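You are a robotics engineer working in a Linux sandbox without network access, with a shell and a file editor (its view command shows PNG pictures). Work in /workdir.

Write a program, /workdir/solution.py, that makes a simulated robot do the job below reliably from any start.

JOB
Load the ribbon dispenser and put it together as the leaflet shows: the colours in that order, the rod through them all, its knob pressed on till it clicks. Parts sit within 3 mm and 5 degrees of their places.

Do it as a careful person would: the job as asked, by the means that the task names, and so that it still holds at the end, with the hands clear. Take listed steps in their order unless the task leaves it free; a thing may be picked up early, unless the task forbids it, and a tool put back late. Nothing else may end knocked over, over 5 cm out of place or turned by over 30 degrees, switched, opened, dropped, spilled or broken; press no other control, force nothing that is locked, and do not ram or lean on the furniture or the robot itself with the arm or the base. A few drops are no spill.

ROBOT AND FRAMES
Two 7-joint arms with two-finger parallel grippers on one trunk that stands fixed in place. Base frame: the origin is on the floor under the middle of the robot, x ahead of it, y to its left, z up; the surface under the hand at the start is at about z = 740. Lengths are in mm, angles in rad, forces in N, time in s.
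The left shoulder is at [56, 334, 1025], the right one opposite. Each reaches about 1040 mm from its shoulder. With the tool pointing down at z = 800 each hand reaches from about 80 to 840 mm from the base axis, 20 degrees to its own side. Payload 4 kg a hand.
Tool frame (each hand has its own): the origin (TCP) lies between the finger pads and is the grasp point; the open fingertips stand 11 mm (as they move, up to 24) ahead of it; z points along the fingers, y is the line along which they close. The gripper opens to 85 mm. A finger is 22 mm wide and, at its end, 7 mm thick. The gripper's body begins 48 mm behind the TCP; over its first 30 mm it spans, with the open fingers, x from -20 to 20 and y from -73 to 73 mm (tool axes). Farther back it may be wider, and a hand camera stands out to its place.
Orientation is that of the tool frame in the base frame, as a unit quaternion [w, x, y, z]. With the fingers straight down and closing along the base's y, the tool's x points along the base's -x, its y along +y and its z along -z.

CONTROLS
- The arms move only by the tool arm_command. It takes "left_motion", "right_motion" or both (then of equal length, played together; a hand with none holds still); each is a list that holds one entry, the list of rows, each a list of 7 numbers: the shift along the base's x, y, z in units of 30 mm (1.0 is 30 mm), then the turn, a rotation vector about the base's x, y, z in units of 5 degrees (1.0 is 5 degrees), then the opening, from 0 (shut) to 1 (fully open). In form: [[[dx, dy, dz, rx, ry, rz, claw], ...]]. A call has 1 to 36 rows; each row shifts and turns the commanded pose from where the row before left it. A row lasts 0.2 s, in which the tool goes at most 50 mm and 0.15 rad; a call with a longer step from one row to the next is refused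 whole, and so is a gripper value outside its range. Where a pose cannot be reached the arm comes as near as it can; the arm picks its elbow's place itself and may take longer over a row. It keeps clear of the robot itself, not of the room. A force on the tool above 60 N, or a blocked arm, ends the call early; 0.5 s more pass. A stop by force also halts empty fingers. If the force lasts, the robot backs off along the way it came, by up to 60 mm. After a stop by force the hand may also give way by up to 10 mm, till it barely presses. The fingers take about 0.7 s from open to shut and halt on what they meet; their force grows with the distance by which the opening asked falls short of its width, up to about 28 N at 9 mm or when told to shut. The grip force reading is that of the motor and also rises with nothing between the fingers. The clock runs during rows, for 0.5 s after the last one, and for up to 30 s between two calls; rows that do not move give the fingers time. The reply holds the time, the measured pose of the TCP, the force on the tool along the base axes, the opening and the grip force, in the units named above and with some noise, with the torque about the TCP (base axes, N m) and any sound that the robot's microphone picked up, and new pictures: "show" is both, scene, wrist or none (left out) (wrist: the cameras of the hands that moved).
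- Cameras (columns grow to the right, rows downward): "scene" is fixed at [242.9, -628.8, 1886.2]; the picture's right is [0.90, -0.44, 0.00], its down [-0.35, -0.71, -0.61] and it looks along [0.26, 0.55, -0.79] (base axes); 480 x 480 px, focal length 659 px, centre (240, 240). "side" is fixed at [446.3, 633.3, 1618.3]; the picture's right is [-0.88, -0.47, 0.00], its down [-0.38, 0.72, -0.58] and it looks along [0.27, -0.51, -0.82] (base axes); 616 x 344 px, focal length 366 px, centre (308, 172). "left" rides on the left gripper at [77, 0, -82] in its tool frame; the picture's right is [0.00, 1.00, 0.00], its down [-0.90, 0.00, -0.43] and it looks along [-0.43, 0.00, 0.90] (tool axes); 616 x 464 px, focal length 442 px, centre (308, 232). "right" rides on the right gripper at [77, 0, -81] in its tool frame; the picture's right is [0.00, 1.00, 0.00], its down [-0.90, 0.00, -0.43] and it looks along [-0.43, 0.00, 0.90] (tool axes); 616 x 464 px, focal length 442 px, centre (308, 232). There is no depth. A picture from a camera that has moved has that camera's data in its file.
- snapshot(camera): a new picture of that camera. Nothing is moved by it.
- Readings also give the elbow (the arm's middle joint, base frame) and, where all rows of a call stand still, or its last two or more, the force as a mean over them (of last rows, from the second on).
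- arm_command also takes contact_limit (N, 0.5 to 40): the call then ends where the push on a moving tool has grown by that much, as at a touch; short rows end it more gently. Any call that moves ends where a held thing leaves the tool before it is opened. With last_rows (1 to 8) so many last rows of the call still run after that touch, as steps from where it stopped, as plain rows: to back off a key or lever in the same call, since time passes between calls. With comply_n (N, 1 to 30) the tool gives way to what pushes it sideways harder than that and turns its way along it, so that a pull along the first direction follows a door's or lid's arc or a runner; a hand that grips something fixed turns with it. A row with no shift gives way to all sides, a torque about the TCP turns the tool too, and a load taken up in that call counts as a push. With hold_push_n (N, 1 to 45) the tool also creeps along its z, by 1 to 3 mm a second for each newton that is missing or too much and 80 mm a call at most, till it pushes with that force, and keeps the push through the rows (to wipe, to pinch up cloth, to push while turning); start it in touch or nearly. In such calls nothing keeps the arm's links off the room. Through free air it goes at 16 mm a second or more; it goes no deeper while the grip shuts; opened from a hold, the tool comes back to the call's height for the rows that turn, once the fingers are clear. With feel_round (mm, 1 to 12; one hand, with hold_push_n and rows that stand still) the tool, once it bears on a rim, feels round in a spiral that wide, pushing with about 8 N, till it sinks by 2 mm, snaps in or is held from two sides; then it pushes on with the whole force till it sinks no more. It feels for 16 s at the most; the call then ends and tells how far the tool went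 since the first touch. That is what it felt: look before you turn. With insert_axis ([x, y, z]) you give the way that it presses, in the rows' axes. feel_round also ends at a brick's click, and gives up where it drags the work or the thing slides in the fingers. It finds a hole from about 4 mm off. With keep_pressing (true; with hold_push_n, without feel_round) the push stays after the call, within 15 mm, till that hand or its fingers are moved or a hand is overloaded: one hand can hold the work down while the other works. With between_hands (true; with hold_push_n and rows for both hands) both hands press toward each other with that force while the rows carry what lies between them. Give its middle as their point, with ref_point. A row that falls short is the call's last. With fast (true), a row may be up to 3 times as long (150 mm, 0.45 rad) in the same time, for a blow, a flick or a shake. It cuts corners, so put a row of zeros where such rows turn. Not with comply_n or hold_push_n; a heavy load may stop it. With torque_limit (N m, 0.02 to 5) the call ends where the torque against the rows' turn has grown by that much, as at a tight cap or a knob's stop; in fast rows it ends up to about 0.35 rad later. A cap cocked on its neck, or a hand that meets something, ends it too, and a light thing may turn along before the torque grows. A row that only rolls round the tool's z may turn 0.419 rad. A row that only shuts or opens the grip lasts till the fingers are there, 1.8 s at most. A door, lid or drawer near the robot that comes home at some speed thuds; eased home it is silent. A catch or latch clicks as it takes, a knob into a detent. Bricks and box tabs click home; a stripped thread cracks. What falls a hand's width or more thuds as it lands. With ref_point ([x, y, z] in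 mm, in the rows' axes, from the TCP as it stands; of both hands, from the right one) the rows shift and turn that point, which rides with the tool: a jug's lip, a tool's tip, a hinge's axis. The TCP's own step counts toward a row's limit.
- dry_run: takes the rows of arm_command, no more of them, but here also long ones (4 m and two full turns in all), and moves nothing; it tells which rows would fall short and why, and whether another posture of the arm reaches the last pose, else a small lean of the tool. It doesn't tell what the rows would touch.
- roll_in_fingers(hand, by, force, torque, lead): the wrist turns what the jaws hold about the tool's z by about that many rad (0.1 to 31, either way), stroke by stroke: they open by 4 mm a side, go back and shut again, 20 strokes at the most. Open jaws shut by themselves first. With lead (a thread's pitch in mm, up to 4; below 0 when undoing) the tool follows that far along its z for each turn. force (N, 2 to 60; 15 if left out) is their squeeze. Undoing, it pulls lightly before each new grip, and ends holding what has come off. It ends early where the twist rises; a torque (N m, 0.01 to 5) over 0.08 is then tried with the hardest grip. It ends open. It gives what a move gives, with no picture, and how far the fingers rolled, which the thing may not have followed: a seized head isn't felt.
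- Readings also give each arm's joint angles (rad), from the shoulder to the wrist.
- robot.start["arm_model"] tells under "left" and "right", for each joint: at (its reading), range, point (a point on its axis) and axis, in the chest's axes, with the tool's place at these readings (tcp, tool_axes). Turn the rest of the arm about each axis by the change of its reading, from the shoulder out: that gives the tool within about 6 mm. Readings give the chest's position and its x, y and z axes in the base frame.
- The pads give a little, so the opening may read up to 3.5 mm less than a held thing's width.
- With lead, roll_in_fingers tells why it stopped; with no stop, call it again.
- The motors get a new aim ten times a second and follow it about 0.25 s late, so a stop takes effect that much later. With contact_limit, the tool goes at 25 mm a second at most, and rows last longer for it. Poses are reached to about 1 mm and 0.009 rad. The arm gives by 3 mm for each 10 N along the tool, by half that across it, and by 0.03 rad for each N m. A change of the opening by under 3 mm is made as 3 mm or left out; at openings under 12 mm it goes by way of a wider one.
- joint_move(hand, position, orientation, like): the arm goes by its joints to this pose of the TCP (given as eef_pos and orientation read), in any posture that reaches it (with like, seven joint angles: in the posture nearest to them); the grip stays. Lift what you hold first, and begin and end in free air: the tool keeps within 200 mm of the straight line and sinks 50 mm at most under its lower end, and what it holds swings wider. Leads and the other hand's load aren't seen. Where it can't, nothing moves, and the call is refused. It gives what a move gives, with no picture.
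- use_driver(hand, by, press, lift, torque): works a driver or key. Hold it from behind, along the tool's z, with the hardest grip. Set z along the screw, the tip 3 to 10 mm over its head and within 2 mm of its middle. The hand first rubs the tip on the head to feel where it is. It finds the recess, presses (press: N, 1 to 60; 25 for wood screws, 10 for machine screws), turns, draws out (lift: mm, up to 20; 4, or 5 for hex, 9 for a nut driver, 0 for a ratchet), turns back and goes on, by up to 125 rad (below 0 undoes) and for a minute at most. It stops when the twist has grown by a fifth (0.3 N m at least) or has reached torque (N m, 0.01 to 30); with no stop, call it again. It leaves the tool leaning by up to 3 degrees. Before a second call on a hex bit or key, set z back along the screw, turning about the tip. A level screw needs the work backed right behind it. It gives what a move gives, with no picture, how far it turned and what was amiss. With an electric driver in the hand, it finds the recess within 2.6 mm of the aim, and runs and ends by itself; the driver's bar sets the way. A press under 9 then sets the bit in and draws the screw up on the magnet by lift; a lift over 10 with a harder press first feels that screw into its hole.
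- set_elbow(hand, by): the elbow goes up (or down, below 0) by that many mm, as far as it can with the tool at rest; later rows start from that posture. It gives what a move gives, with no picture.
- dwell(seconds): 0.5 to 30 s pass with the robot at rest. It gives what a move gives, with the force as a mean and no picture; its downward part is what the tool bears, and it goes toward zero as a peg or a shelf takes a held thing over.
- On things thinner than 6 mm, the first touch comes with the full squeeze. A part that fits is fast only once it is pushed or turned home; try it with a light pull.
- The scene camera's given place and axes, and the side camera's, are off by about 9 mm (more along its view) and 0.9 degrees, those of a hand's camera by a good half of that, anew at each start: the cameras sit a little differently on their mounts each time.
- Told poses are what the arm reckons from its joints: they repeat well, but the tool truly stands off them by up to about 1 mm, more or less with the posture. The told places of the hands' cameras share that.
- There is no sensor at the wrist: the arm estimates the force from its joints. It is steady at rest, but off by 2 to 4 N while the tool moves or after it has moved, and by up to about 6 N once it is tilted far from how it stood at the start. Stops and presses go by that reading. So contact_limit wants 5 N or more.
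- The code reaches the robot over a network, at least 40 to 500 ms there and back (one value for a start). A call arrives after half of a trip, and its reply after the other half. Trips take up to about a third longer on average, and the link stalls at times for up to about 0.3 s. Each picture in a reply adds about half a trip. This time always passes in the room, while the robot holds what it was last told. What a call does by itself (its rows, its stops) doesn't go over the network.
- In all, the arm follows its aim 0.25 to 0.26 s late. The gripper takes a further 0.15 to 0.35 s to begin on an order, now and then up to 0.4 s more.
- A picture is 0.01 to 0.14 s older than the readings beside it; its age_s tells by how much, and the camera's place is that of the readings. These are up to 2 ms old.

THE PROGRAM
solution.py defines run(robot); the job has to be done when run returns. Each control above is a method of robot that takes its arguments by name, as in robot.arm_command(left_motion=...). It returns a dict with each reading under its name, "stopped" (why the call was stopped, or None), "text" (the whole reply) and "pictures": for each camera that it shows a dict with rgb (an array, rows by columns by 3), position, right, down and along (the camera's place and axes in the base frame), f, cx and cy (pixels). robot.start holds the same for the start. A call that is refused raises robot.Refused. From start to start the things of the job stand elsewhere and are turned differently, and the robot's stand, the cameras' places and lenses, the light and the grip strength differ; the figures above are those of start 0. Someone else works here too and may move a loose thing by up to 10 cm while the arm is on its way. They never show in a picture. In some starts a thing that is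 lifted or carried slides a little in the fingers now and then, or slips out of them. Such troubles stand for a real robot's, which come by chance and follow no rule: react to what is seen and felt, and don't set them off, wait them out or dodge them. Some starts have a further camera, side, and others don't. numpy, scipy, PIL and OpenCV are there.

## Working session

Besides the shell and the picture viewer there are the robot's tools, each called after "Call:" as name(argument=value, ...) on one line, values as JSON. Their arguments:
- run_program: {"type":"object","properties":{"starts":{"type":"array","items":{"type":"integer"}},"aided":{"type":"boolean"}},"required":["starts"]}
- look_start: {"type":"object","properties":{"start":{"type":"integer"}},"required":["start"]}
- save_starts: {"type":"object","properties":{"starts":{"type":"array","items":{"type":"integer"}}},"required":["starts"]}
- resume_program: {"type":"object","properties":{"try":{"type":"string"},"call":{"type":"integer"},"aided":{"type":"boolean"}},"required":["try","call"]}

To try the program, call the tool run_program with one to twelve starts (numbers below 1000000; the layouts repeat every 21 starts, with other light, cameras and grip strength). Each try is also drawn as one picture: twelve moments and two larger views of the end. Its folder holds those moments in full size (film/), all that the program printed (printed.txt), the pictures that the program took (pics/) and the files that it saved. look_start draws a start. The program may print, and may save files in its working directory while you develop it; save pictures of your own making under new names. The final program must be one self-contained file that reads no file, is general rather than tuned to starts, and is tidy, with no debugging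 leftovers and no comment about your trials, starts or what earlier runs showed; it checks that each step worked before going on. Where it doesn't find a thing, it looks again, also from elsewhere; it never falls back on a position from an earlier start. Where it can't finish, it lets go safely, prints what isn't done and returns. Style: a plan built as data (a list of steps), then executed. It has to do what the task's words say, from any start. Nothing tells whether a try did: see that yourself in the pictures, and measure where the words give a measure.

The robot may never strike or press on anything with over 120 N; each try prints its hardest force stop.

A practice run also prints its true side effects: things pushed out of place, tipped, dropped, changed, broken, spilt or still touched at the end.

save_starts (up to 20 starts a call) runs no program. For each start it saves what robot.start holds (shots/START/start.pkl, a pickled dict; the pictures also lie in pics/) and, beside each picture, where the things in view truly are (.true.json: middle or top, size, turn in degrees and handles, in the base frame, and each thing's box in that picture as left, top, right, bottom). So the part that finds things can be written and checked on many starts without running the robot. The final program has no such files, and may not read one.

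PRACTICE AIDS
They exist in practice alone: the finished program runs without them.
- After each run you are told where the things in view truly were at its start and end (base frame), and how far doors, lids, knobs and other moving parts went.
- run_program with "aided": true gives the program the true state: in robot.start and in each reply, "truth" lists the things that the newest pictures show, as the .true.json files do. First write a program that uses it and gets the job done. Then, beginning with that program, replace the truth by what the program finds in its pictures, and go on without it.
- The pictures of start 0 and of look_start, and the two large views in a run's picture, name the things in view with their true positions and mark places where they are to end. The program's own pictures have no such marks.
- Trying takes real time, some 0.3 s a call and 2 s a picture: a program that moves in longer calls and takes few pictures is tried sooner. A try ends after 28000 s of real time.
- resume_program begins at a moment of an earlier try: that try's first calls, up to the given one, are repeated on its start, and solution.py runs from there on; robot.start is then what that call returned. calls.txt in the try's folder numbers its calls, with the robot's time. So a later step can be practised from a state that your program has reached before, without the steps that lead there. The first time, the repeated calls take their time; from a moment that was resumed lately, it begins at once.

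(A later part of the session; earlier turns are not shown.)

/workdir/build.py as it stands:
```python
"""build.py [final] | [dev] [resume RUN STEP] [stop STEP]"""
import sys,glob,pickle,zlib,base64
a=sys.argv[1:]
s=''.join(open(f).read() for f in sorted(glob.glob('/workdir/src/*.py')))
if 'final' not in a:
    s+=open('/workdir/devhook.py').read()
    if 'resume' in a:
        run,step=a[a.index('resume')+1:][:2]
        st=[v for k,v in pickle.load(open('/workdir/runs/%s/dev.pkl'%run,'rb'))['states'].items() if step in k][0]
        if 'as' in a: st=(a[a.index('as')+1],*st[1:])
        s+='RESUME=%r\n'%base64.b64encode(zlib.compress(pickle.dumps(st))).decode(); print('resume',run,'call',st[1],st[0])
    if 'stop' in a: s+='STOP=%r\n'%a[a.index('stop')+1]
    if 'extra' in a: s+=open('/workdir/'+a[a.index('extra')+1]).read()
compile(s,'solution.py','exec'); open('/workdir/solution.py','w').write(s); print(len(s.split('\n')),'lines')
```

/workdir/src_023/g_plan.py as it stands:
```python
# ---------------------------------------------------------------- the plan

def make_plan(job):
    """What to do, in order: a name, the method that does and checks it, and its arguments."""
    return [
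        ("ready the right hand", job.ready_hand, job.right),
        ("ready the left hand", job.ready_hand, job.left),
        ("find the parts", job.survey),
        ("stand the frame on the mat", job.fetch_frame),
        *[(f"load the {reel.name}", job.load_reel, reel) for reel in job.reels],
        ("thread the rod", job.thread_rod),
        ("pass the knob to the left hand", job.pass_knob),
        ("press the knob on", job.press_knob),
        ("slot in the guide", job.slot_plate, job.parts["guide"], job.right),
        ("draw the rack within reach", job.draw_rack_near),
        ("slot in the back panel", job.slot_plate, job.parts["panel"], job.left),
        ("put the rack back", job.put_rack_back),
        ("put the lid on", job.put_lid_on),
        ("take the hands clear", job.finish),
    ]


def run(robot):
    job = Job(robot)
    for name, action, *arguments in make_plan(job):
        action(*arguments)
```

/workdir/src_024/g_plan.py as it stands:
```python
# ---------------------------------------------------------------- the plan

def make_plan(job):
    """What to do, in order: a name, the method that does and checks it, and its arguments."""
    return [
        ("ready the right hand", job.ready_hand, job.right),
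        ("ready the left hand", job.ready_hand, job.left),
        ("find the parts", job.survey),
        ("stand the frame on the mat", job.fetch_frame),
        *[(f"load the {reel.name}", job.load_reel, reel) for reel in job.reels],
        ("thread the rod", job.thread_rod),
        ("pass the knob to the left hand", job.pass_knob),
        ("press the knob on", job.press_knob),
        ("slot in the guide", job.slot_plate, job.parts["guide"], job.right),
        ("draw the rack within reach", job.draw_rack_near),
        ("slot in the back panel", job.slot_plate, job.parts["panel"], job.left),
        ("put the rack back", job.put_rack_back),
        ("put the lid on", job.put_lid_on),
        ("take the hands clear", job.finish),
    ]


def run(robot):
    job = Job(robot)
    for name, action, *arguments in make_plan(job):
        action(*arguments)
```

```bash
cd /workdir && cat src/e_parts.py src/g_plan.py
```

```text
# ---------------------------------------------------------------- the parts

HUES = {"red": 4, "orange": 33, "yellow": 50, "green": 112, "blue": 220, "purple": 280}  # the leaflet's order, from the left
ROUND = [turn(Y, angle) for angle in range(0, 360, 4)]
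TWO_WAYS = [SAME, turn(Z, 180)]
MIRROR = np.diag([1, -1, 1, 1])
BLACK, WHITE, WOOD = ((0, 0, 0), (360, 0.24, 0.62)), ((0, 0, 0.5), (360, 0.3, 9)), ((27, 0.15, 0.4), (50, 0.7, 9))


@dataclass(eq=False)
class Part(Body):
    name: str = ""
    holder: "Part" = None                           # what it stands on at first
    home: np.ndarray = None                         # its place there
    seat: np.ndarray = None                         # its place in the frame
    on: "Part" = None                               # the holder or the frame, while it is in one of those places
    rests: list = (SAME,)                           # the ways to lay it down
    spins: list = (SAME,)                           # the turns that leave it as it is
    play: tuple = ((9, 3), (30, 10), (180, 30))     # how far it may lie askew after a fall, see tumbles
    twists: list = (SAME,)                          # the turns that it can make by rolling between the pads
    grips: list = ()                                # poses of the tool in its axes, the best first
    spare_grips: list = ()                          # good enough for laying it out the right way round
    handed: bool = False                            # whether the right hand's grips are their mirror images
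    widths: tuple = 0                               # between the pads, as they close along its x, y or z
    margin: float = 16                              # how much wider they open on the way to it
    hue: float = None                               # of a reel
    tint: tuple = WOOD                              # of another part: the least and the most hue, saturation and value

    @property
    def berth(self):
        """Its place on what it is on."""
        return self.home if self.on is self.holder else self.seat

    def width(self, grip):
        return np.broadcast_to(self.widths, 3)[abs(grip[:3, 1]).argmax()]

    def is_edge_grip(self, grip):
        return self.width(grip) > np.ravel(self.widths)[0]

    def has_colour(self, hue, saturation, value):
        if self.hue is None:
            return np.all([(least <= x) & (x <= most) for x, least, most in zip((hue, saturation, value), *self.tint)], axis=0)
        return (saturation > 0.3) & (hue_gap(hue, self.hue) <= np.min([hue_gap(hue, other) for other in HUES.values()], axis=0))


def make_reel(colour, pocket, rack):
    return Part(reel_shape(), name=f"{colour} reel", hue=HUES[colour], holder=rack, home=STANDS[pocket],
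                seat=shift(0, PITCH * (2.5 - pocket), AXLE + 1), widths=57.4, margin=12.6,
                rests=[shift(REEL_RADIUS * Z), shift(9.2 * Z) @ turn(X, 90)], play=((90, 10), (60, 10), (0, 1)),
                spins=[way @ spin for way in TWO_WAYS for spin in ROUND], grips=[aim((0, 0, 0), 90, 0, 8)],
                spare_grips=[aim((0, 0, 0), 90, 0, 8), aim((0, 6, 0), 90, -35, 12.7)])


def make_plate(height, notch, below_top, **traits):
    """It is gripped by its faces, or by its edges where it lies flat."""
    def by_faces(y, lean):
        return aim((0, y, height - below_top), 90, lean, 25)

    def by_edges(roll, y, yaw):
        return shift(0, 0, height / 2) @ turn(Y, 90 + roll) @ aim((0, y, -2.7 - height * abs(roll) / 115), yaw, 0, fingertip(height))

    shape, teeth = plate_shape(height, notch), (0, PITCH, -PITCH, 2 * PITCH, -2 * PITCH, 98, -98)
    over = about(shift(height / 2 * Z), turn(Y, 180))
    spare = [*starmap(by_faces, product(teeth, (0, 20))), *starmap(by_edges, product((0, 15, -15), teeth, (90, -90)))]
    rests = [shift(-place(tilt, shape.corners)[:, 2].min() * Z) @ tilt for tilt in (SAME, turn(Y, -90), turn(Y, -150))]
    return Part(shape, widths=(4, 0, height), handed=True, rests=rests[:3 if notch else 2],
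                spins=TWO_WAYS if notch else [*TWO_WAYS, *(over @ way for way in TWO_WAYS)],
                grips=[*starmap(by_faces, product(teeth[:3], (0, -10, -20))), by_edges(0, -2 * PITCH, -90)],
                spare_grips=spare + [over @ by_faces(y, 0) for y in teeth], **traits)


def make_parts():
    """All the things of the job, the big ones posed where the search for them begins."""
    board = Part(board_shape(), flat(680, -270, TABLE), name="board")
    rack = Part(rack_shape(), flat(670, 350, TABLE), name="rack", widths=27,
                grips=[STANDS[1] @ aim((0, 0, -27.3), 0, 0, 23.5)])
    frame = Part(frame_shape(), flat(680, 50, TABLE), name="frame", widths=14.4, margin=10.6,
                 grips=[aim((0, 0, 15 + 8 * np.sin(np.radians(lean))), 0, lean, 24) for lean in range(4, 40, 4)])
    parts = [
        board, rack, frame, *[make_reel(colour, pocket, rack) for pocket, colour in enumerate(HUES)],
        Part(rod_shape(), name="rod", holder=board, home=shift(-54.5, -111, 24.5), seat=shift(0, -HALF_LENGTH, AXLE),
             rests=[shift(0, 0, 11) @ turn(X, -1.5)], play=((6, 2), (25, 5), (0, 1)), spins=ROUND, widths=21.6,
             grips=[aim((0, -10, 0), -90, -35, 16, -4), aim((0, -10, 0), -90, -25, 20, -3)],
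             spare_grips=[aim((0, -10, 0), 90 * side, lean, 20) for lean in (0, -25) for side in SIDES]),
        Part(knob_shape(), name="knob", tint=BLACK, holder=board, home=shift(-105.3, -10.3, 19),
             seat=shift(0, HALF_LENGTH + 1, AXLE), widths=21.6, margin=14.4,
             spins=ROUND, play=((180, 15), (90, 15), (0, 1)),
             rests=[shift(0, 0, 11), turn(X, 90), shift(0, 0, 20) @ turn(X, -90)], grips=[aim((0, 10, 0), 90, -16, 19, -8)],
             spare_grips=[aim((0, 10 + out * side, 0), 90 * side, lean, depth)
                          for out, lean, depth in ((0, 0, 18), (4, -35, 20)) for side in SIDES]),
        make_plate(GUIDE_HEIGHT, 8, 14, name="guide", tint=WHITE, holder=board, home=shift(-5, 0, 8.3), seat=shift(-GROOVE, 0, FLOOR)),
        make_plate(PANEL_HEIGHT, 0, 16, name="panel", holder=rack, home=shift(99.3, 0, 8), seat=shift(GROOVE, 0, FLOOR)),
        Part(lid_shape(), name="lid", holder=board, home=shift(77.7, 0, 20), seat=shift(0, 0, WALL_TOP), spins=TWO_WAYS,
             grips=[aim((0, 0, 22.5), 0, lean, 12) for lean in range(8, 44, 4)], widths=21.6, margin=18.4,
             spare_grips=[aim((0, 0, 22.5), yaw, lean, 14) for lean in (0, 20, -20, 40) for yaw in (0, 45, -45, 90)],
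             twists=[turn(Z, angle) for angle in steps(24, 2)], play=((9, 3), (20, 10), (40, 10))),
    ]
    for part in parts:
        part.on = part.holder
    return {part.name: part for part in parts}


# ---------------------------------------------------------------- the plan

TRIES = 8


def make_plan(job):
    """What to do, in order: a name, the method that does and checks it, and what that works on."""
    parts = job.parts
    return [
        ("ready the right hand", job.ready_hand, job.right),
        ("ready the left hand", job.ready_hand, job.left),
        ("find the parts", job.survey),
        ("stand the frame on the mat", job.fetch_frame),
        *[(f"load the {reel.name}", job.load_reel, reel) for reel in job.reels],
        ("thread the rod", job.thread_rod, parts["rod"]),
        ("lay the knob on the mat", job.lay_out, parts["knob"]),
        ("press the knob on", job.press_knob, parts["knob"]),
        ("slot in the guide", job.slot_plate, parts["guide"]),
        ("draw the rack within reach", job.draw_rack_near),
        ("slot in the back panel", job.slot_plate, parts["panel"]),
        ("put the rack back", job.put_rack_back),
        ("put the lid on", job.put_lid_on, parts["lid"]),
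        ("take the hands clear", job.finish),
    ]


def attempt(robot, job, name, action, *things):
    """Do a step, over again where it goes wrong; tells whether it got done."""
    for tried in range(TRIES):
        try:
            if tried:
                job.recover(let_go=tried % 2 == 0)
            if not any(isinstance(thing, Part) and thing.on is job.frame for thing in things):
                action(*things)
            return True
        except Trouble as trouble:
            print(f"{name}: {trouble}")
            job.lost = trouble.part or job.lost
        except robot.Refused as refusal:
            print(f"{name}: {refusal}")
    return False


def run(robot):
    job = Job(robot)
    plan = make_plan(job)
    for index, step in enumerate(plan):
        if not attempt(robot, job, *step):
            attempt(robot, job, *plan[-1])
            print("Not done:", "; ".join(name for name, *_ in plan[index:-1]))
            return
    print("The dispenser is loaded and put together.")
```

```bash
cd /workdir && sed -n 1,330p src/f_job.py
```

```text
# ---------------------------------------------------------------- the job

STATIONS = [np.array((x, y)) for x in (680, 450, 860) for y in (-480, -240, 50, 330, 560)]   # between them they show the table
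TILES, WITHIN_TILE = grid(140, 140), grid(70, 4)                                        # between them they cover a view
FREE = 2            # a hindrance of this depth may be no more than the error of a fit
OVER_REELS = 56     # fingertips at a groove stay this high, clear of the reels


class Job:
    def __init__(self, robot):
        self.left, self.right = self.hands = Hand(robot, "left"), Hand(robot, "right")
        self.parts = parts = make_parts()
        self.board, self.rack, self.frame = parts["board"], parts["rack"], parts["frame"]
        self.reels = [part for part in parts.values() if part.hue is not None]
        self.lost = None        # the part to look for before going on
        self.bench = None       # where the frame is to stand for the work
        self.spare = None       # a free spot behind it
        self.rack_home = None   # where the rack stood before it was drawn near
        self.failures = []      # the tool's poses at which picking up or laying down failed, since it last worked
        self.clicked = False    # whether the knob has latched

    # ---- looking

    def settle(self):
        """Let the parts follow what they are on."""
        for part in self.parts.values():
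            if part.on:
                part.pose = part.on.pose @ part.berth

    def screens(self, part, pose=None):
        """The things that may stand in the way of a look at this one, where it is or at the pose."""
        self.settle()
        pose = part.pose if pose is None else pose
        return [other for other in self.parts.values() if other is not part and distance(other.pose, pose) < 300]

    def depths(self, part, points):
        """How deep each point lies in or under the table and the things other than the part."""
        middle = points.mean(0)
        covers = [2000 * other.cover(points, middle + 2000 * Z) for other in self.screens(part, shift(middle))]
        return np.max([TABLE - points[:, 2], *covers], axis=0)

    def use(self, hand):
        """Give one hand the room to work."""
        other = self.other(hand)
        if distance(other.tool, other.rest) > 20:
            other.travel(other.rest)
        return hand

    def other(self, hand):
        return self.left if hand is self.right else self.right

    def eye_near(self, spot):
        """The empty hand that is nearer to the spot."""
        return self.use(min(self.hands, key=lambda hand: (bool(hand.load), -hand.side * spot[1])))

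    def overviews(self, part):
        """Spots with a view of each: first where the part was last seen, then all over the table."""
        last = part.pose[:2, 3].copy()
        for spot in [last, *sorted(STATIONS, key=lambda station: np.linalg.norm(station - last))]:
            with suppress(Trouble):
                yield spot, self.eye_near(spot).look_at((*spot, TABLE), 420)

    def find_base(self, base):
        """Search for the frame or a holder, along with what is on it."""
        laden = Body(Shape())
        laden.shape.include(base.shape, 0 * X)
        for part in self.parts.values():
            if part.on is base:
                laden.shape.include(part.shape, part.berth[:3, 3])
        yaws = heading(base.pose) + steps(70, 2)
        for spot, view in self.overviews(base):
            poses = [flat(*(spot + tile[:2]), TABLE, yaw) for tile, yaw in product(TILES, yaws)]
            if fit_best([view], laden, search([view], laden.shape, poses, WITHIN_TILE, 4), RESTING, needed=0.55):
                base.pose = flat(*laden.pose[:2, 3], TABLE, heading(laden.pose))
                self.settle()
                return view
        raise Trouble("is nowhere to be seen", base)

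    def is_likely(self, part, trial, view):
        """Whether the view has the part's colour where a trial fit puts it, and it has room to lie there."""
        points = place(trial.pose, part.shape.points)
        colour = colour_of(view, trial, self.screens(part, trial.pose))
        return part.has_colour(*colour) and np.mean(self.depths(part, points) > 6) < 0.15

    def make_out(self, part, views, pose, shifts, needed):
        """Fit a part that may lie askew near the pose; tells whether some likely fit is good enough."""
        poses, measure = tumbles(part.shape, pose, part.play), with_colour(views, part.has_colour)
        trials = [Body(part.shape, guess) for guess in [pose, *search(views, part.shape, poses, shifts, 14, 5, measure)]]
        for trial in trials:
            fit(views, trial, LOOSE, self.screens(part, trial.pose))
        likely = [trial for trial in trials if trial.match >= needed and self.is_likely(part, trial, views[-1])]
        if likely:
            part.pose = max(likely, key=lambda trial: trial.seen * (trial.match - 0.4)).pose
            across, _, up = part.pose[2, :3]
            if abs(up) < 0.14 * abs(across):    # the pictures tell little of a slight roll
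                part.pose = part.pose @ about(shift(part.shape.middle), turn(Y, -np.degrees(np.arctan(up / across))))
            part.level_pivot()
        return bool(likely)

    def confirm(self, part):
        """Whether two closer views show the part at about its pose; then it takes the pose that they show."""
        middle = place(part.pose, part.shape.middle)
        with suppress(Trouble):
            views = self.eye_near(middle).look_twice(middle, (44, 8))
            self.see_frame(views)
            track(views, part, LOOSE, self.screens(part), span=24, rise=40, needed=0.3)
            return self.make_out(part, views, part.pose, grid(7, 2.3, 7), 0.6)
        return False

    def find_part(self, part):
        """Search for a loose part: where it was, in its places, and lying anywhere."""
        at_home, part.on = part.on is part.holder, None
        if at_home:
            self.find_base(part.holder)
        known = [part.pose, part.holder.pose @ part.home, self.frame.pose @ part.seat]
        yaws = heading(part.pose) + steps(180, min(12, part.turn_step(5)))
        for spot, view in self.overviews(part):
            poses = known + [flat(*(spot + tile[:2]), TABLE + 4, yaw) @ rest for tile, yaw, rest in product(TILES, yaws, part.rests)]
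            for pose in search([view], part.shape, poses, WITHIN_TILE, 4, 40, with_colour([view], part.has_colour)):
                nearer = 30 * unit(view.camera[:3, 3] - pose[:3, 3])
                if self.make_out(part, [view], pose, np.vstack([grid(36, 4), grid(36, 4) + nearer]), 0.5) and self.confirm(part):
                    return self.note_seat(part)
        part.pose = known[0]
        raise Trouble("is nowhere to be seen", part)

    def see_frame(self, views):
        """Refit the frame on the table.  Two views also tell its height as that camera has it."""
        frame = self.frame
        frame.pose = flat(*frame.pose[:2, 3], TABLE, heading(frame.pose))
        found = track(views[:1], frame, RESTING, self.screens(frame))
        if found and views[1:]:
            fit(views, frame, slack(4, 0.01), self.screens(frame))
        return found

    def need_frame(self, views):
        if not self.see_frame(views):
            raise Trouble("is not where it was", self.frame)

    def see_load(self, hand, views, freedom=HELD):
        """Refit the held part, which may have slid in the fingers."""
        part = hand.load
        part.pose = hand.tool @ hand.hold
        screens = [Body(finger_solids(round(hand.width)), hand.tool), *self.screens(part)]
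        if not any(track(views, part, freedom, screens, span, swing, 5 * (len(views) - 1), part.twists, match)
                   for span, swing, match in ((12, 4, 0.7), (20, 30, 0.55))):
            raise Trouble("is not in the fingers as it should be", part)
        hand.note_hold()

    def watch(self, hand, eye=None):
        """Refit the frame and the part that is held near it."""
        views = [(eye or hand).view()]
        self.need_frame(views)
        self.see_load(hand, views)

    def sight(self, hand, point):
        """Refit the frame and the held part from two places of the other hand's camera, around a point in the frame."""
        views = self.other(hand).look_twice(place(self.frame.pose, point))
        self.need_frame(views)
        self.see_load(hand, views, SIGHTED)

    def note_seat(self, part):
        """Note, and tell, whether the part as last seen sits in its place in the frame."""
        errors = [inv(self.frame.pose @ part.seat) @ part.pose @ spin for spin in part.spins]
        sits = any(np.linalg.norm(place(error - SAME, part.shape.ends), axis=1).max() < 2.8
                   and np.linalg.norm(rotation(error)) < 4.5 for error in errors)
        part.on = self.frame if sits and (self.clicked or part.name != "knob") else None
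        return bool(part.on)

    def check(self, part, views, freedom=LOOSE):
        """Make sure that the part sits in its place in the frame."""
        self.need_frame(views)
        part.pose, part.pivot = self.frame.pose @ part.seat, SAME
        if not (track(views, part, freedom, self.screens(part), span=4, swing=2, needed=0.5) and self.note_seat(part)):
            raise Trouble("does not sit in its place", part)

    # ---- handling

    def hindrance(self, part, tool, width):
        """How deep the hand would dip into the table or another thing at this grip; more if it has failed before."""
        points = place(tool, np.vstack([hand_points(width), hand_points(width + part.margin)]))
        failures = sum(distance(tool, pose) < 8 and np.linalg.norm(rotation(inv(tool) @ pose)) < 12 for pose in self.failures)
        return max(self.depths(part, points).max(), FREE) + 10 * failures

    def choose_grip(self, part, hands, grips):
        """The least hindrance, and the hand, pose of the part and grip that have it, of those from above and within reach."""
        poses = sorted((part.pose @ spin for spin in part.spins), key=lambda pose: -round(pose[2, 2], 3))
        best = np.inf, None, None, None
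        for pose, grip, hand in product(poses, grips, hands):
            if part.handed and hand is self.right:
                grip = MIRROR @ grip @ MIRROR
            tool = pose @ grip
            if best[0] > FREE and not hand.load and hand.comes_down_to(tool):
                best = min(best, (self.hindrance(part, tool, part.width(grip)), hand, pose, grip), key=lambda choice: choice[0])
        return best

    def pick(self, part, hands, grips=None):
        """Look at the part from just above, grip it and give the hand that has it."""
        for hand in hands:
            if hand.load is part:
                return hand
        _, hand, pose, grip = self.choose_grip(part, hands, grips or part.grips)
        if not hand:
            raise Trouble("cannot be gripped where it lies", part)
        if self.other(hand).load is not part:
            self.use(hand)
        width = part.width(grip)
        self.failures.append(pose @ grip)
        hand.travel(backed(pose @ grip, HOVER), opening=width + part.margin)
        view, seen = hand.view(), Body(part.shape, pose)
        seen.level_pivot()
        if not track([view], seen, RESTING, self.screens(part), needed=0.45):
            raise Trouble("is not where it was", part)
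        part.on, part.pose, goal = None, seen.pose, seen.pose @ grip
        plunge = shift(0, 0, 9 * part.is_edge_grip(grip))
        if hand.move(backed(goal, 50), goal @ plunge, pace=8, contact_limit=8):
            if (inv(goal) @ hand.tool)[2, 3] < -4:
                raise Trouble("is not free to be gripped", part)
            hand.move(hand.aim @ shift(0, 0, fingertip(hand.claw) - fingertip(width)))
        hand.take(part, grip)
        hand.makeshift = grips is part.spare_grips
        self.failures.clear()
        return hand

    def lay_out(self, part):
        """Take a part as it comes and lay it on the mat, turned so that it can be taken as it needs to be."""
        hand = self.pick(part, self.hands[::-1], part.spare_grips)
        self.lay_down(hand)
        if not track([hand.view()], part, RESTING, span=25):
            raise Trouble("is not on the mat", part)

    def fetch(self, part, *hands):
        """Take a part by a grip that suits its place in the frame, by way of the mat if it lies wrong for that."""
        holders = [hand for hand in self.hands if hand.load is part]
        if holders:
            lies_wrong = holders[0].makeshift
        else:
            lies_wrong = not part.on and (self.choose_grip(part, hands, part.grips)[0]
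                                          > self.choose_grip(part, self.hands, part.spare_grips)[0] + FREE)
        if lies_wrong:
            self.lay_out(part)
        return self.pick(part, hands)

    def hand_over(self, giver):
        """Tilt a plate that is held by its edges toward the other hand, which takes it by its faces."""
        tilted = shift(self.spare[0, 3] + 80, 0, TABLE + 150) @ turn(X, -45 * giver.side) @ UPRIGHT
        self.carry(self.use(giver), tilted @ giver.hold, TABLE + 110)
        taker = self.pick(giver.load, [self.other(giver)], giver.load.grips[:1])
        giver.release()
        giver.move(giver.aim @ shift(-HOVER * Z))
        taker.note_hold()
        return self.use(taker)

    def choose_rest(self, hand):
        """A pose for the held part on the mat: free and within reach, the hand upright, as near as can be to the spare spot."""
        part, choices = hand.load, []
        for rest, x, y, yaw in product(part.rests, (0, 60), steps(60, 60), steps(180, 30)):
            goal = self.spare @ flat(x, y, 0, yaw) @ shift(place(rest, part.shape.middle) * [-1, -1, 0]) @ rest
            tool = goal @ inv(hand.hold)
            if hand.comes_down_to(tool):
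                hindrance = self.hindrance(part, tool, hand.width) + max(self.depths(part, place(goal, part.shape.points)).max(), FREE)
                choices.append((hindrance + 40 * tool[2, 2] + (x + abs(y) + abs(yaw)) / 60, goal))
        if not choices:
            raise Trouble("cannot be laid down", part)
        return min(choices, key=lambda choice: choice[0])[1]

    def lay_down(self, hand):
        """Set the held part on the free spot of the mat, and ease the fingers off it."""
        part = hand.load
        goal = self.choose_rest(hand)
        self.failures.append(goal @ inv(hand.hold))
        self.carry(hand, shift(12 * Z) @ goal, goal[2, 3] + 100)
        self.put(hand, shift(-1.5 * Z) @ goal)
        hand.move(opening=hand.width + 4, pause=5, pressing=True)
        self.leave(hand)
        self.failures.clear()
        part.pose = goal
        part.level_pivot()

    def carry(self, hand, goal, height):
        """Bring the held part to the goal, lifted so that its origin passes at the height."""
        back, pose = inv(hand.hold), hand.load.pose
        hand.move(raised(pose, height) @ back, pace=15)
        hand.move(raised(goal, height) @ back, goal @ back, pace=30)

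    def line_up(self, hand, goal, point=None):
        """Hold the part at a pose in the frame, going by its own camera, or by the other one around the point."""
        for _ in range(3):
            if point is None:
                self.watch(hand)
            else:
                self.sight(hand, point)
            before = hand.aim
            hand.move(self.frame.pose @ goal @ inv(hand.hold), pace=10)
            if distance(before, hand.aim) < 5 and np.linalg.norm(rotation(inv(before) @ hand.aim)) < 1.5:
                return

    def put(self, hand, goal, pace=4):
        """Move the held part to the goal, or till it touches; gives what is left of the way."""
        hand.move(goal @ inv(hand.hold), pace=pace, contact_limit=7)
        return distance(hand.load.pose, goal)

    def ease_in(self, hand, goal, eye=None):
        """Lower the held part to a pose in the frame.  Where it catches, sway it under a light push till it drops in.

        A long part that catches at one end tips in the fingers unfelt, so the eye looks at it.
        """
        part, frame = hand.load, self.frame
        for size in (0, 3, 5, 7):
            self.put(hand, frame.pose @ goal)
            if size:
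                pushed = shift(-Z) @ hand.aim
                ways = [side * size * axis for axis in frame.pose[:3, :2].T for side in (1, -1, 0)]
                hand.move(pushed, *[shift(way) @ pushed for way in ways], pace=1.5, pressing=True)
                self.put(hand, frame.pose @ goal)
            if eye:
                self.watch(hand, eye)
            if np.max(place(inv(frame.pose @ goal) @ part.pose, part.shape.ends)[:, 2]) < 3:
                return
        hand.move(shift(30 * Z) @ hand.aim, pace=8)
        raise Trouble("caught on the way down", part)

    def feel_in(self, hand, goal, run_up, offsets):
        """Bring the held part to a pose in the frame, with one offset after the other; tells whether it got there."""
        for offset in offsets:
            pose = self.frame.pose @ goal @ offset
            hand.move(pose @ shift(run_up) @ inv(hand.hold), pace=6)
            if self.put(hand, pose, pace=3) < 3.5:
                return True
        return False
```

```bash
cd /workdir && sed -n 331,570p src/f_job.py
```

```text
    def leave(self, hand):
        hand.release()
        hand.move(shift(HOVER * Z) @ hand.aim)

    def draw_off(self, hand, goal, nose=0):
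        """If the held part's nose is at the frame's axle, draw it back to a pose in the frame; tells whether it was."""
        part = hand.load
        x, y, z = place(inv(self.frame.pose @ goal) @ part.pose, nose * Y) - nose * Y
        on_axle = np.hypot(x, z) < 8
        if on_axle:
            hand.move(shift(-y * part.pose[:3, 1]) @ hand.aim, pace=8)
        return on_axle

    def brace(self, hand, point, lean=-12, depth=17):
        """Set the side of the shut fingers against a point at the hand's own end of the frame."""
        goal = self.frame.pose @ aim(point, 90 * hand.side, lean, depth, -14)
        hand.travel(shift(20 * hand.side * self.frame.pose[:3, 1]) @ goal, opening=0)
        hand.move(goal, pace=5, contact_limit=10)

    def stand_off(self, hand):
        hand.move(shift(15 * hand.side * self.frame.pose[:3, 1]) @ hand.aim, contact_limit=20)
        hand.move(shift(HOVER * Z) @ hand.aim)

    # ---- getting ready

    def ready_hand(self, hand):
        hand.unwind()
        views = [hand.look_at((x + np.random.uniform(-30, 30), y * hand.side, TABLE), 420) for x, y in ((620, 220), (660, 380))]
        mount = find_mount(views)
        hand.travel(hand.rest)
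        if mount is None:
            raise Trouble(f"the {hand.name} camera does not show its fingers clearly")
        hand.mount = mount

    def survey(self):
        self.find_base(self.board)
        view = self.find_base(self.rack)
        hues = np.nan_to_num([colour_of(view, reel, self.reels)[0] for reel in self.reels], nan=170)
        homes, gaps = [reel.home for reel in self.reels], [hue_gap(hues, reel.hue) ** 2 for reel in self.reels]
        for reel, stand in zip(self.reels, linear_sum_assignment(gaps)[1]):
            reel.home = homes[stand]
        self.find_base(self.frame)
        rack_side = place(self.rack.pose, self.rack.shape.corners)[:, 1].min()
        board_side = place(self.board.pose, self.board.shape.corners)[:, 1].max()
        self.bench = flat(min(500, self.board.pose[0, 3] - 210), min(0, rack_side - 160), TABLE)
        self.spare = flat(self.bench[0, 3] + 120, min(20, (rack_side + board_side) / 2), TABLE)

    def fetch_frame(self):
        hand = self.pick(self.frame, self.hands)
        self.carry(hand, shift(8 * Z) @ self.bench, TABLE + 30)
        self.put(hand, shift(-3 * Z) @ self.bench)
        self.leave(hand)
        self.need_frame([self.eye_near(self.bench[:3, 3]).look_at(place(self.bench, 40 * Z), 260)])
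        if distance(self.frame.pose, self.bench) > 15:
            raise Trouble("the frame is not on the mat")

    # ---- the reels and the rod

    def load_reel(self, reel):
        hand = self.fetch(reel, self.left)
        above = shift(52 * Z) @ reel.seat
        self.carry(hand, self.frame.pose @ above, TABLE + PEG_TOP + REEL_RADIUS + 8)
        self.line_up(hand, above)
        self.ease_in(hand, shift(Z) @ reel.seat)
        self.leave(hand)
        self.check(reel, [hand.view()])

    def thread_rod(self, rod):
        height = TABLE + (56 if rod.on else 100)
        hand = self.fetch(rod, self.right)
        outside = shift(-(ROD_LENGTH + 22) * Y) @ rod.seat
        start = self.frame.pose @ outside
        if not self.draw_off(hand, outside, ROD_LENGTH):
            self.carry(hand, shift(rod.pose[0, 3] - start[0, 3], 0, 16) @ start, height)
            self.carry(hand, start, TABLE + 56)
        self.line_up(hand, outside, (0, -HALF_LENGTH, AXLE))
        self.brace(self.left, (0, HALF_LENGTH, AXLE + 22))
        through = all(map(self.feed_rod, (ROD_LENGTH + 4, 215, 125, 33))) and self.enter_far_wall()
        if through:
            self.feed_rod(-3)
            self.leave(hand)
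        else:
            self.draw_off(hand, outside, ROD_LENGTH)
        self.stand_off(self.left)
        if not through:
            raise Trouble("the rod caught on its way through")
        self.check(rod, [self.left.look_at(place(self.frame.pose, AXLE * Z), 290)], ON_AXLE)

    def feed_rod(self, out):
        """Slide the held rod on till so much of it is left outside; tells whether it got there."""
        hand, at_wall = self.right, (0, min(out, ROD_LENGTH), 0)
        way = place(self.frame.pose @ shift(0, -out, -0.4) @ hand.load.seat, at_wall) - place(hand.load.pose, at_wall)
        return not hand.move(shift(way) @ hand.aim, pace=4, contact_limit=8)

    def enter_far_wall(self):
        """Try for the far hole, with the rod's tip straight ahead and then a little to each side."""
        hand, hold = self.right, self.right.hold
        for axis in (0 * X, *Shape.spokes(Y, 6), *(1.8 * Shape.spokes(Y, 5))):
            hand.hold = hold @ turn(axis, 0.5)
            hand.move(self.frame.pose @ shift(-33 * Y) @ hand.load.seat @ inv(hand.hold), pace=4)
            if self.feed_rod(13):
                return True
        return False

    # ---- the knob

    def press_knob(self, knob):
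        frame, hand = self.frame, self.fetch(knob, self.left)
        self.draw_off(hand, shift(20 * Y) @ knob.seat)
        self.carry(hand, frame.pose @ shift(0, 10, 95) @ knob.seat, TABLE + 135)
        self.watch(hand)
        hand.move(*[frame.pose @ shift(0, 20, z) @ knob.seat @ inv(hand.hold) for z in (30, 0.5)], pace=12)
        self.brace(self.right, (0, -HALF_LENGTH - 20, AXLE))
        offsets = [shift(x, 0, z) for x, z in ((0, 0.5), (0, 3), (0, -2), (2.5, 0.5), (-2.5, 0.5))]
        if self.feel_in(hand, shift(Y) @ knob.seat, 17 * Y, offsets):
            self.squeeze()
            hand.release()
            if not self.clicked:
                self.stand_off(hand)
                self.brace(hand, (0, HALF_LENGTH + 22, AXLE), 0, 5)
                self.squeeze()
        for each in self.hands:
            self.stand_off(each)
        if not self.clicked:
            raise Trouble("did not click", knob)
        self.check(knob, [hand.look_at(place(frame.pose, (0, HALF_LENGTH, AXLE)), 240)], ON_AXLE)

    def close_hands(self, ways):
        """Move both hands at once, each toward the other by its way."""
        moves = {hand: -way * hand.side * self.frame.pose[:3, 1] for hand, way in zip(self.hands, ways)}
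        count = int(np.abs(ways).max() // 2) + 1
        rows = {f"{hand.name}_motion": [[[*move / count / 30, 0, 0, 0, 0]] * count + [[0] * 7] * 2] for hand, move in moves.items()}
        reply = self.left.robot.arm_command(**rows, show="none")
        for hand, move in moves.items():
            hand.reply = reply
            hand.aim = hand.tool if reply["stopped"] else shift(move) @ hand.aim
        return reply

    def squeeze(self):
        """Press the rod and its knob together between the hands, harder and harder till it clicks."""
        along, gap = self.frame.pose[:3, 1], np.inf
        for _ in range(22):
            reply = self.close_hands((2, 2))
            self.clicked = any(sound in reply["text"] for sound in ("snap", "click"))
            push, last, gap = self.left.read("wrist_force") @ along, gap, distance(self.left.tool, self.right.tool)
            if self.clicked or reply["stopped"] or push > 44 or (push > 12 and last - gap > 3):
                break
        self.close_hands([hand.side * (hand.aim - hand.tool)[:3, 3] @ along for hand in self.hands])

    # ---- the plates and the lid

    def slot_plate(self, plate):
        hand = self.fetch(plate, *self.hands[::1 if plate.holder is self.rack else -1])
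        if hand.width > plate.widths[0]:
            hand = self.hand_over(hand)
        eye, over = self.other(hand), shift((WALL_TOP - FLOOR) * Z) @ plate.seat
        self.carry(hand, self.frame.pose @ shift(15 * Z) @ over, TABLE + PEG_TOP + 12)
        self.line_up(hand, shift(15 * Z) @ over, (plate.seat[0, 3], 150 * eye.side, WALL_TOP))
        self.ease_in(hand, shift(-7 * Z) @ over, eye)
        tips = place(plate.seat @ inv(hand.hold), [(11 * side, 0, 25) for side in SIDES])[:, 2].min()
        self.put(hand, self.frame.pose @ shift(max(OVER_REELS - tips, 1) * Z) @ plate.seat)
        hand.move(opening=12, pause=5, pressing=True)
        hand.forget_load()
        hand.move(shift(HOVER * Z) @ hand.aim, pace=15)
        self.check(plate, [eye.view()], IN_GROOVES)

    def slide_rack(self, goal):
        """Draw the rack over the table by one of its empty stands."""
        rack = self.rack
        hand = self.pick(rack, [self.left])
        hand.move(shift((goal - rack.pose)[:3, 3] * [1, 1, 0]) @ hand.aim, pace=8)
        self.leave(hand)
        view = hand.look_at(rack.pose[:3, 3], 380)
        if not track([view], rack, RESTING, self.screens(rack)) or distance(rack.pose, goal) > 12:
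            raise Trouble("did not follow the hand", rack)
        rack.pose = flat(*rack.pose[:2, 3], TABLE, heading(rack.pose))
        self.settle()

    def draw_rack_near(self):
        panel = self.parts["panel"]
        if self.rack_home is None:
            self.rack_home = self.rack.pose
        for way in range(0, 200, 10):
            if self.left.reaches(shift(-way, 0, HOVER) @ panel.pose @ panel.grips[0]):
                return way and self.slide_rack(shift(-(way + 40) * X) @ self.rack.pose)

    def put_rack_back(self):
        if distance(self.rack.pose, self.rack_home) > 8:
            self.slide_rack(self.rack_home)

    def put_lid_on(self, lid):
        hand = self.fetch(lid, self.right)
        above = shift(55 * Z) @ lid.seat
        self.carry(hand, self.frame.pose @ above, TABLE + PEG_TOP + 20)
        self.line_up(hand, above, (0, 170, WALL_TOP + 25))
        swings = [about(shift(PEG * Y), turn(Z, angle)) for angle in (0, 0.7, -0.7, 1.4, -1.4)]
        offsets = [*swings, *[shift(2.2 * way) @ swing for swing, way in product(swings[:3], (X, -X, Y, -Y))]]
        if not self.feel_in(hand, shift(-1.5 * Z) @ lid.seat, 13 * Z, offsets):
            hand.move(shift(30 * Z) @ hand.aim, pace=8)
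            raise Trouble("did not find the pegs", lid)
        self.leave(hand)
        self.check(lid, self.use(self.left).look_twice(place(self.frame.pose, (0, 30, WALL_TOP)), (-8, 44)), SIGHTED)

    # ---- after a trouble, and at the end

    def lift_hands(self):
        for hand in self.hands:
            if not hand.load:
                hand.move(raised(hand.aim, CLEAR), pressing=True)

    def recover(self, let_go):
        """Look for what was lost, and bring the frame back to the mat if it has strayed while empty."""
        part, frame = self.lost, self.frame
        self.lift_hands()
        for hand in self.hands:
            if let_go and part and hand.load is part:
                self.lay_down(self.use(hand))
        if part and not any(hand.load is part for hand in self.hands):
            find = self.find_part if part.holder else self.find_base
            find(part)
        self.lost = None
        if part is frame and self.bench is not None and not any(reel.on is frame for reel in self.reels):
            if distance(frame.pose, self.bench) > 15 or abs(heading(frame.pose)) > 6:
                self.fetch_frame()

    def finish(self):
        """Set down whatever is still held, and take the hands clear."""
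        self.lift_hands()
        for hand in self.hands:
            if hand.load in (self.frame, self.rack):
                self.leave(hand)
            elif hand.load:
                self.lay_down(self.use(hand))
        for hand in self.hands:
            hand.travel(hand.rest)
```

```bash
cd /workdir && cp -r src src_031 && python build.py && cat score.py && cat L C && ls runs
```

```text
1644 lines
"""score.py RUNPREFIX: short per-run digest of the logs (low matches, unwinds, long steps)"""
import sys,glob,re
for d in sorted(glob.glob('/workdir/runs/%s*'%sys.argv[1]),key=lambda d:int(d.split('start')[-1])):
    L=open(d+'/log.txt').read().split('\n'); low=[]; unw=0; step=''; extra=[]
    for l in L:
        if l.startswith('=='): step=l[3:].split(' (')[0]
        m=re.match(r'  fit (p\d+) (.*?) (OK|FAIL) m([\d.]+) n(\d+).*moved \[(.*)\]',l)
        if m:
            mv=[float(x) for x in m[6].split()]
            big=m[2]!='?' and 'recover' not in step and (max(map(abs,mv[:3]))>5 or max(map(abs,mv[3:]))>3)
            if float(m[4])<0.66 or big: low.append('%s %s %s%s'%(m[1],m[2],m[4],' mv%s'%[round(x) for x in mv] if big else ''))
        if ' n0 d' in l: unw+=1
        for w in re.findall(r'heard: [^\'"]*',l):
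            if 'snap' not in w: extra.append(l.split()[0]+' '+w[:40])
    print(d.split('/')[-1],'unwinds',unw-2,'|','; '.join(low),'|',extra)
#!/bin/bash
# L run step [width]: log of a step, without views
sed -n "/== .*$2/,\$p" /workdir/runs/$1*/log.txt | awk 'NR>1&&/^(==|Traceback)/{exit}1' | grep -v '^  view' | sed -E 's/ +/ /g; s/ ?T \[[^]]*\]//; s/ J \[[^]]*\]//; s/\[ /[/g; s/ \]/]/g; s/r\[-?0\. -?0\. -?0\.\] //; s/contact_limit/cl/' | cut -c1-${3:-170}
#!/bin/bash
# C run fromcall tocall [width]
awk -v a="c$2" -v b="c$3" '$1==a{p=1} p{print} $1==b{exit}' /workdir/runs/$1*/log.txt | grep -v '^  view' | sed -E 's/ +/ /g; s/ ?T \[[^]]*\]//; s/ J \[[^]]*\]//; s/\[ /[/g; s/ \]/]/g; s/r\[-?0\. -?0\. -?0\.\] //; s/contact_limit/cl/; s/ moved.*//; s/stopped in row/STOP/; s/\((left|right) hand\)//' | cut -c1-${4:-150}
002_start1
003_start13
004_start8
005_start2
006_start1
006_start3
006_start4
006_start5
006_start6
006_start7
007_start1
008_start1
009_start1
010_start1
011_start1
012_start1
013_start1
014_start1
015_start1
016_start1
017_start1
018_start1
019_start1
020_start1
021_start1
022_start1
023_start1
024_start0
024_start2
024_start3
024_start4
024_start5
024_start6
025_start6
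025_start7
025_start8
026_start7
027_start10
027_start11
027_start12
027_start13
027_start2
027_start7
027_start8
027_start9
028_start12
028_start14
028_start15
028_start16
028_start17
028_start18
028_start19
028_start20
028_start9
029_start21
029_start22
029_start23
030_start0
030_start1
030_start2
030_start3
030_start4
030_start5
030_start6
030_start7
031_start10
031_start11
031_start12
031_start13
031_start8
031_start9
```

Call:
run_program(starts=[24,25,26,27,28,29])

```text
start 24: the program ran to its end; ended at 627 s after 266 calls; force stops 0; side effects: none; picture: runs/032_start24/film.png
truly, at the start (base frame, mm): dispenser frame middle [703.0, 107.0, 782.0], turned -71.0 degrees; ribbon reel middle [756.0, 447.0, 777.0], turned -169.0 degrees; ribbon reel middle [679.0, 365.0, 777.0], turned -169.0 degrees; ribbon reel middle [769.0, 383.0, 777.0], turned -169.0 degrees; ribbon reel middle [654.0, 493.0, 777.0], turned -169.0 degrees; ribbon reel middle [744.0, 511.0, 777.0], turned -169.0 degrees; ribbon reel middle [666.0, 429.0, 777.0], turned -169.0 degrees; back panel middle [838.0, 463.0, 781.0], turned -79.0 degrees; notched guide middle [755.0, -175.0, 766.0], turned -90.0 degrees; reel rod middle [706.0, -175.0, 764.0], turned 0.0 degrees; dispenser lid middle [838.0, -175.0, 773.0], turned -90.0 degrees; end knob middle [655.0, -175.0, 759.0], turned 180.0 degrees; rod board middle [760.0, -175.0, 752.0], turned -90.0 degrees; reel rack middle [740.0, 444.0, 752.0], turned -79.0 degrees
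truly, at the end (base frame, mm): dispenser frame middle [500.0, -7.0, 782.0], turned -89.0 degrees; ribbon reel middle [498.0, 79.0, 781.0], turned -179.0 degrees; ribbon reel middle [499.0, 44.0, 781.0], turned -179.0 degrees; ribbon reel middle [500.0, 11.0, 781.0], turned -179.0 degrees; ribbon reel middle [501.0, -23.0, 781.0], turned -179.0 degrees; ribbon reel middle [502.0, -57.0, 781.0], turned -179.0 degrees; ribbon reel middle [502.0, -91.0, 781.0], turned -179.0 degrees; back panel middle [537.0, -6.0, 785.0], turned -89.0 degrees; notched guide middle [463.0, -8.0, 770.0], turned -89.0 degrees; reel rod middle [499.0, -11.0, 780.0], turned 1.0 degrees; dispenser lid middle [500.0, -6.0, 831.0], turned -89.0 degrees; end knob middle [497.0, 118.0, 780.0], turned -179.0 degrees; reel rack middle [737.0, 444.0, 752.0], turned -78.0 degrees
The dispenser is loaded and put together.
calls 266 pics 55 clock 626 real 841

start 25: the program ran to its end; ended at 671 s after 271 calls; force stops 0; side effects: none; picture: runs/032_start25/film.png
truly, at the start (base frame, mm): dispenser frame middle [749.0, 155.0, 782.0], turned -66.0 degrees; ribbon reel middle [741.0, 469.0, 777.0], turned 175.0 degrees; ribbon reel middle [644.0, 412.0, 777.0], turned 175.0 degrees; ribbon reel middle [735.0, 404.0, 777.0], turned 175.0 degrees; ribbon reel middle [655.0, 542.0, 777.0], turned 175.0 degrees; ribbon reel middle [747.0, 533.0, 777.0], turned 175.0 degrees; ribbon reel middle [649.0, 477.0, 777.0], turned 175.0 degrees; back panel middle [824.0, 461.0, 781.0], turned -95.0 degrees; notched guide middle [758.0, -182.0, 766.0], turned -88.0 degrees; reel rod middle [708.0, -183.0, 764.0], turned 2.0 degrees; dispenser lid middle [841.0, -179.0,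 773.0], turned -88.0 degrees; end knob middle [657.0, -185.0, 759.0], turned -178.0 degrees
truly, at the end (base frame, mm): dispenser frame middle [498.0, -6.0, 782.0], turned -89.0 degrees; ribbon reel middle [498.0, 79.0, 781.0], turned -179.0 degrees; ribbon reel middle [498.0, 46.0, 781.0], turned -179.0 degrees; ribbon reel middle [498.0, 12.0, 781.0], turned -179.0 degrees; ribbon reel middle [498.0, -23.0, 781.0], turned -179.0 degrees; ribbon reel middle [499.0, -58.0, 781.0], turned -179.0 degrees; ribbon reel middle [499.0, -90.0, 781.0], turned -179.0 degrees; back panel middle [535.0, -5.0, 785.0], turned -89.0 degrees; notched guide middle [461.0, -7.0, 770.0], turned -89.0 degrees; reel rod middle [497.0, -9.0, 780.0], turned 1.0 degrees; dispenser lid middle [497.0, -6.0, 831.0], turned -89.0 degrees; end knob middle [495.0, 119.0, 780.0], turned -179.0 degrees; reel rack middle [724.0, 470.0, 752.0], turned -95.0 degrees
The dispenser is loaded and put together.
calls 271 pics 55 clock 671 real 883

start 26: the program ran to its end; ended at 1639 s after 596 calls; force stops 0; side effects: none; picture: runs/032_start26/film.png
truly, at the start (base frame, mm): dispenser frame middle [685.0, 54.0, 782.0], turned -110.0 degrees; ribbon reel middle [745.0, 355.0, 777.0], turned 174.0 degrees; ribbon reel middle [647.0, 300.0, 777.0], turned 174.0 degrees; ribbon reel middle [738.0, 290.0, 777.0], turned 174.0 degrees; ribbon reel middle [661.0, 429.0, 777.0], turned 174.0 degrees; ribbon reel middle [752.0, 419.0, 777.0], turned 174.0 degrees; ribbon reel middle [654.0, 365.0, 777.0], turned 174.0 degrees; back panel middle [828.0, 346.0, 781.0], turned -96.0 degrees; notched guide middle [758.0, -285.0, 766.0], turned -89.0 degrees; reel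 rod middle [708.0, -286.0, 764.0], turned 1.0 degrees; dispenser lid middle [841.0, -283.0, 773.0], turned -89.0 degrees; end knob middle [658.0, -287.0, 759.0], turned -179.0 degrees; reel rack middle [728.0, 357.0, 752.0], turned -96.0 degrees
truly, at the end (base frame, mm): dispenser frame middle [499.0, -8.0, 782.0], turned -89.0 degrees; ribbon reel middle [498.0, 77.0, 781.0], turned -179.0 degrees; ribbon reel middle [498.0, 43.0, 781.0], turned 1.0 degrees; ribbon reel middle [498.0, 8.0, 781.0], turned 1.0 degrees; ribbon reel middle [499.0, -25.0, 781.0], turned 0.0 degrees; ribbon reel middle [499.0, -59.0, 781.0], turned 1.0 degrees; ribbon reel middle [500.0, -93.0, 781.0], turned 1.0 degrees; back panel middle [536.0, -6.0, 785.0], turned -89.0 degrees; notched guide middle [462.0, -10.0, 770.0], turned -89.0 degrees; reel rod middle [499.0, -12.0, 780.0], turned 1.0 degrees; dispenser lid middle [498.0, -9.0, 831.0], turned -89.0 degrees; end knob middle [496.0, 117.0, 780.0], turned -179.0 degrees; reel rack middle [729.0, 355.0, 752.0], turned -96.0 degrees; rod board middle [763.0, -285.0, 752.0], turned -89.0 degrees
[p35 c166] press the knob on: the knob slipped out of the fingers
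[p49 c232] slot in the back panel: the panel is not where it was
[p54 c248] slot in the back panel: the panel slipped out of the fingers
[p62 c273] slot in the back panel: the panel is not between the fingers
[p70 c302] slot in the back panel: the panel is not between the fingers
[p119 c434] slot in the back panel: the panel is not in the fingers as it should be
[p127 c458] slot in the back panel: the panel is not in the fingers as it should be
[p143 c565] put the lid on: the lid did not find the pegs
The dispenser is loaded and put together.
calls 596 pics 151 clock 1639 real 2171

start 27: the program ran to its end; ended at 560 s after 264 calls; force stops 0; side effects: none; picture: runs/032_start27/film.png
truly, at the start (base frame, mm): dispenser frame middle [649.0, -44.0, 782.0], turned -73.0 degrees; ribbon reel middle [692.0, 226.0, 777.0], turned 178.0 degrees; ribbon reel middle [598.0, 164.0, 777.0], turned 178.0 degrees; ribbon reel middle [690.0, 161.0, 777.0], turned 178.0 degrees; ribbon reel middle [603.0, 294.0, 777.0], turned 178.0 degrees; ribbon reel middle [695.0, 291.0, 777.0], turned 178.0 degrees; ribbon reel middle [600.0, 229.0, 777.0], turned 178.0 degrees; back panel middle [775.0, 222.0, 781.0], turned -92.0 degrees; notched guide middle [709.0, -356.0, 766.0], turned -91.0 degrees; reel rod middle [659.0, -355.0, 764.0], turned -1.0 degrees; dispenser lid middle [792.0, -358.0, 773.0], turned -91.0 degrees; end knob middle [608.0, -354.0, 759.0], turned 179.0 degrees; rod board middle [714.0, -357.0, 752.0], turned -91.0 degrees; reel rack middle [675.0, 226.0, 752.0], turned -92.0 degrees
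truly, at the end (base frame, mm): dispenser frame middle [500.0, -48.0, 782.0], turned -89.0 degrees; ribbon reel middle [500.0, 36.0, 781.0], turned -179.0 degrees; ribbon reel middle [500.0, 3.0, 781.0], turned -179.0 degrees; ribbon reel middle [500.0, -31.0, 781.0], turned -179.0 degrees; ribbon reel middle [501.0, -65.0, 781.0], turned -180.0 degrees; ribbon reel middle [501.0, -99.0, 781.0], turned 1.0 degrees; ribbon reel middle [502.0, -133.0, 781.0], turned -179.0 degrees; back panel middle [537.0, -48.0, 785.0], turned -89.0 degrees; notched guide middle [463.0, -48.0, 770.0], turned -90.0 degrees; reel rod middle [499.0, -52.0, 780.0], turned 1.0 degrees; dispenser lid middle [499.0, -47.0, 831.0], turned -89.0 degrees; end knob middle [498.0, 77.0, 780.0], turned -179.0 degrees; reel rack middle [674.0, 227.0, 752.0], turned -92.0 degrees; rod board middle [713.0, -357.0, 752.0], turned -91.0 degrees
The dispenser is loaded and put together.
calls 264 pics 55 clock 560 real 748

start 28: the program ran to its end; ended at 570 s after 269 calls; force stops 0; side effects: none; picture: runs/032_start28/film.png
truly, at the start (base frame, mm): dispenser frame middle [686.0, 93.0, 782.0], turned -93.0 degrees; ribbon reel middle [694.0, 460.0, 777.0], turned -163.0 degrees; ribbon reel middle [626.0, 371.0, 777.0], turned -163.0 degrees; ribbon reel middle [713.0, 398.0, 777.0], turned -163.0 degrees; ribbon reel middle [587.0, 495.0, 777.0], turned -163.0 degrees; ribbon reel middle [675.0, 522.0, 777.0], turned -163.0 degrees; ribbon reel middle [606.0, 433.0, 777.0], turned -163.0 degrees; back panel middle [773.0, 485.0, 781.0], turned -73.0 degrees; notched guide middle [707.0, -191.0, 766.0], turned -91.0 degrees; reel rod middle [658.0, -190.0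, 764.0], turned -1.0 degrees; dispenser lid middle [790.0, -193.0, 773.0], turned -91.0 degrees; end knob middle [607.0, -188.0, 759.0], turned 179.0 degrees; reel rack middle [678.0, 455.0, 752.0], turned -73.0 degrees; rod board middle [712.0, -191.0, 752.0], turned -91.0 degrees
truly, at the end (base frame, mm): dispenser frame middle [499.0, -1.0, 782.0], turned -91.0 degrees; ribbon reel middle [501.0, 85.0, 781.0], turned -1.0 degrees; ribbon reel middle [499.0, 50.0, 781.0], turned -1.0 degrees; ribbon reel middle [499.0, 16.0, 781.0], turned 179.0 degrees; ribbon reel middle [498.0, -18.0, 781.0], turned -1.0 degrees; ribbon reel middle [499.0, -51.0, 781.0], turned -1.0 degrees; ribbon reel middle [497.0, -85.0, 781.0], turned -1.0 degrees; back panel middle [536.0, 0.0, 785.0], turned -91.0 degrees; notched guide middle [462.0, 0.0, 770.0], turned -91.0 degrees; reel rod middle [498.0, -4.0, 780.0], turned -1.0 degrees; dispenser lid middle [500.0, 0.0, 831.0], turned -91.0 degrees; end knob middle [500.0, 124.0, 780.0], turned 179.0 degrees; reel rack middle [678.0, 455.0, 752.0], turned -72.0 degrees; rod board middle [712.0, -191.0, 752.0], turned -91.0 degrees
The dispenser is loaded and put together.
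calls 269 pics 58 clock 570 real 785

start 29: the program ran to its end; ended at 554 s after 250 calls; force stops 0; side effects: none; picture: runs/032_start29/film.png
truly, at the start (base frame, mm): dispenser frame middle [636.0, 54.0, 782.0], turned -87.0 degrees; ribbon reel middle [646.0, 412.0, 777.0], turned 177.0 degrees; ribbon reel middle [550.0, 352.0, 777.0], turned 177.0 degrees; ribbon reel middle [642.0, 347.0, 777.0], turned 177.0 degrees; ribbon reel middle [558.0, 482.0, 777.0], turned 177.0 degrees; ribbon reel middle [650.0, 477.0, 777.0], turned 177.0 degrees; ribbon reel middle [554.0, 417.0, 777.0], turned 177.0 degrees; back panel middle [729.0, 407.0, 781.0], turned -93.0 degrees; notched guide middle [655.0, -225.0, 766.0], turned -90.0 degrees; reel rod middle [606.0, -225.0, 764.0], turned 0.0 degrees; dispenser lid middle [738.0, -225.0, 773.0], turned -90.0 degrees; end knob middle [555.0, -225.0, 759.0], turned 180.0 degrees; reel rack middle [629.0, 413.0, 752.0], turned -93.0 degrees; rod board middle [660.0, -225.0, 752.0], turned -90.0 degrees; ribbon dispenser leaflet middle [901.0, 153.0, 873.0], turned -94.0 degrees
truly, at the end (base frame, mm): dispenser frame middle [451.0, -6.0, 782.0], turned -90.0 degrees; ribbon reel middle [450.0, 80.0, 781.0], turned 0.0 degrees; ribbon reel middle [451.0, 45.0, 781.0], turned 0.0 degrees; ribbon reel middle [452.0, 12.0, 781.0], turned 0.0 degrees; ribbon reel middle [452.0, -22.0, 781.0], turned 0.0 degrees; ribbon reel middle [451.0, -57.0, 781.0], turned 0.0 degrees; ribbon reel middle [451.0, -90.0, 781.0], turned -180.0 degrees; back panel middle [488.0, -6.0, 785.0], turned -90.0 degrees; notched guide middle [415.0, -7.0, 770.0], turned -90.0 degrees; reel rod middle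 [451.0, -10.0, 780.0], turned 0.0 degrees; dispenser lid middle [452.0, -6.0, 831.0], turned -90.0 degrees; end knob middle [450.0, 119.0, 780.0], turned -180.0 degrees; reel rack middle [629.0, 413.0, 752.0], turned -93.0 degrees; rod board middle [660.0, -225.0, 752.0], turned -90.0 degrees
The dispenser is loaded and put together.
calls 250 pics 51 clock 554 real 781
```

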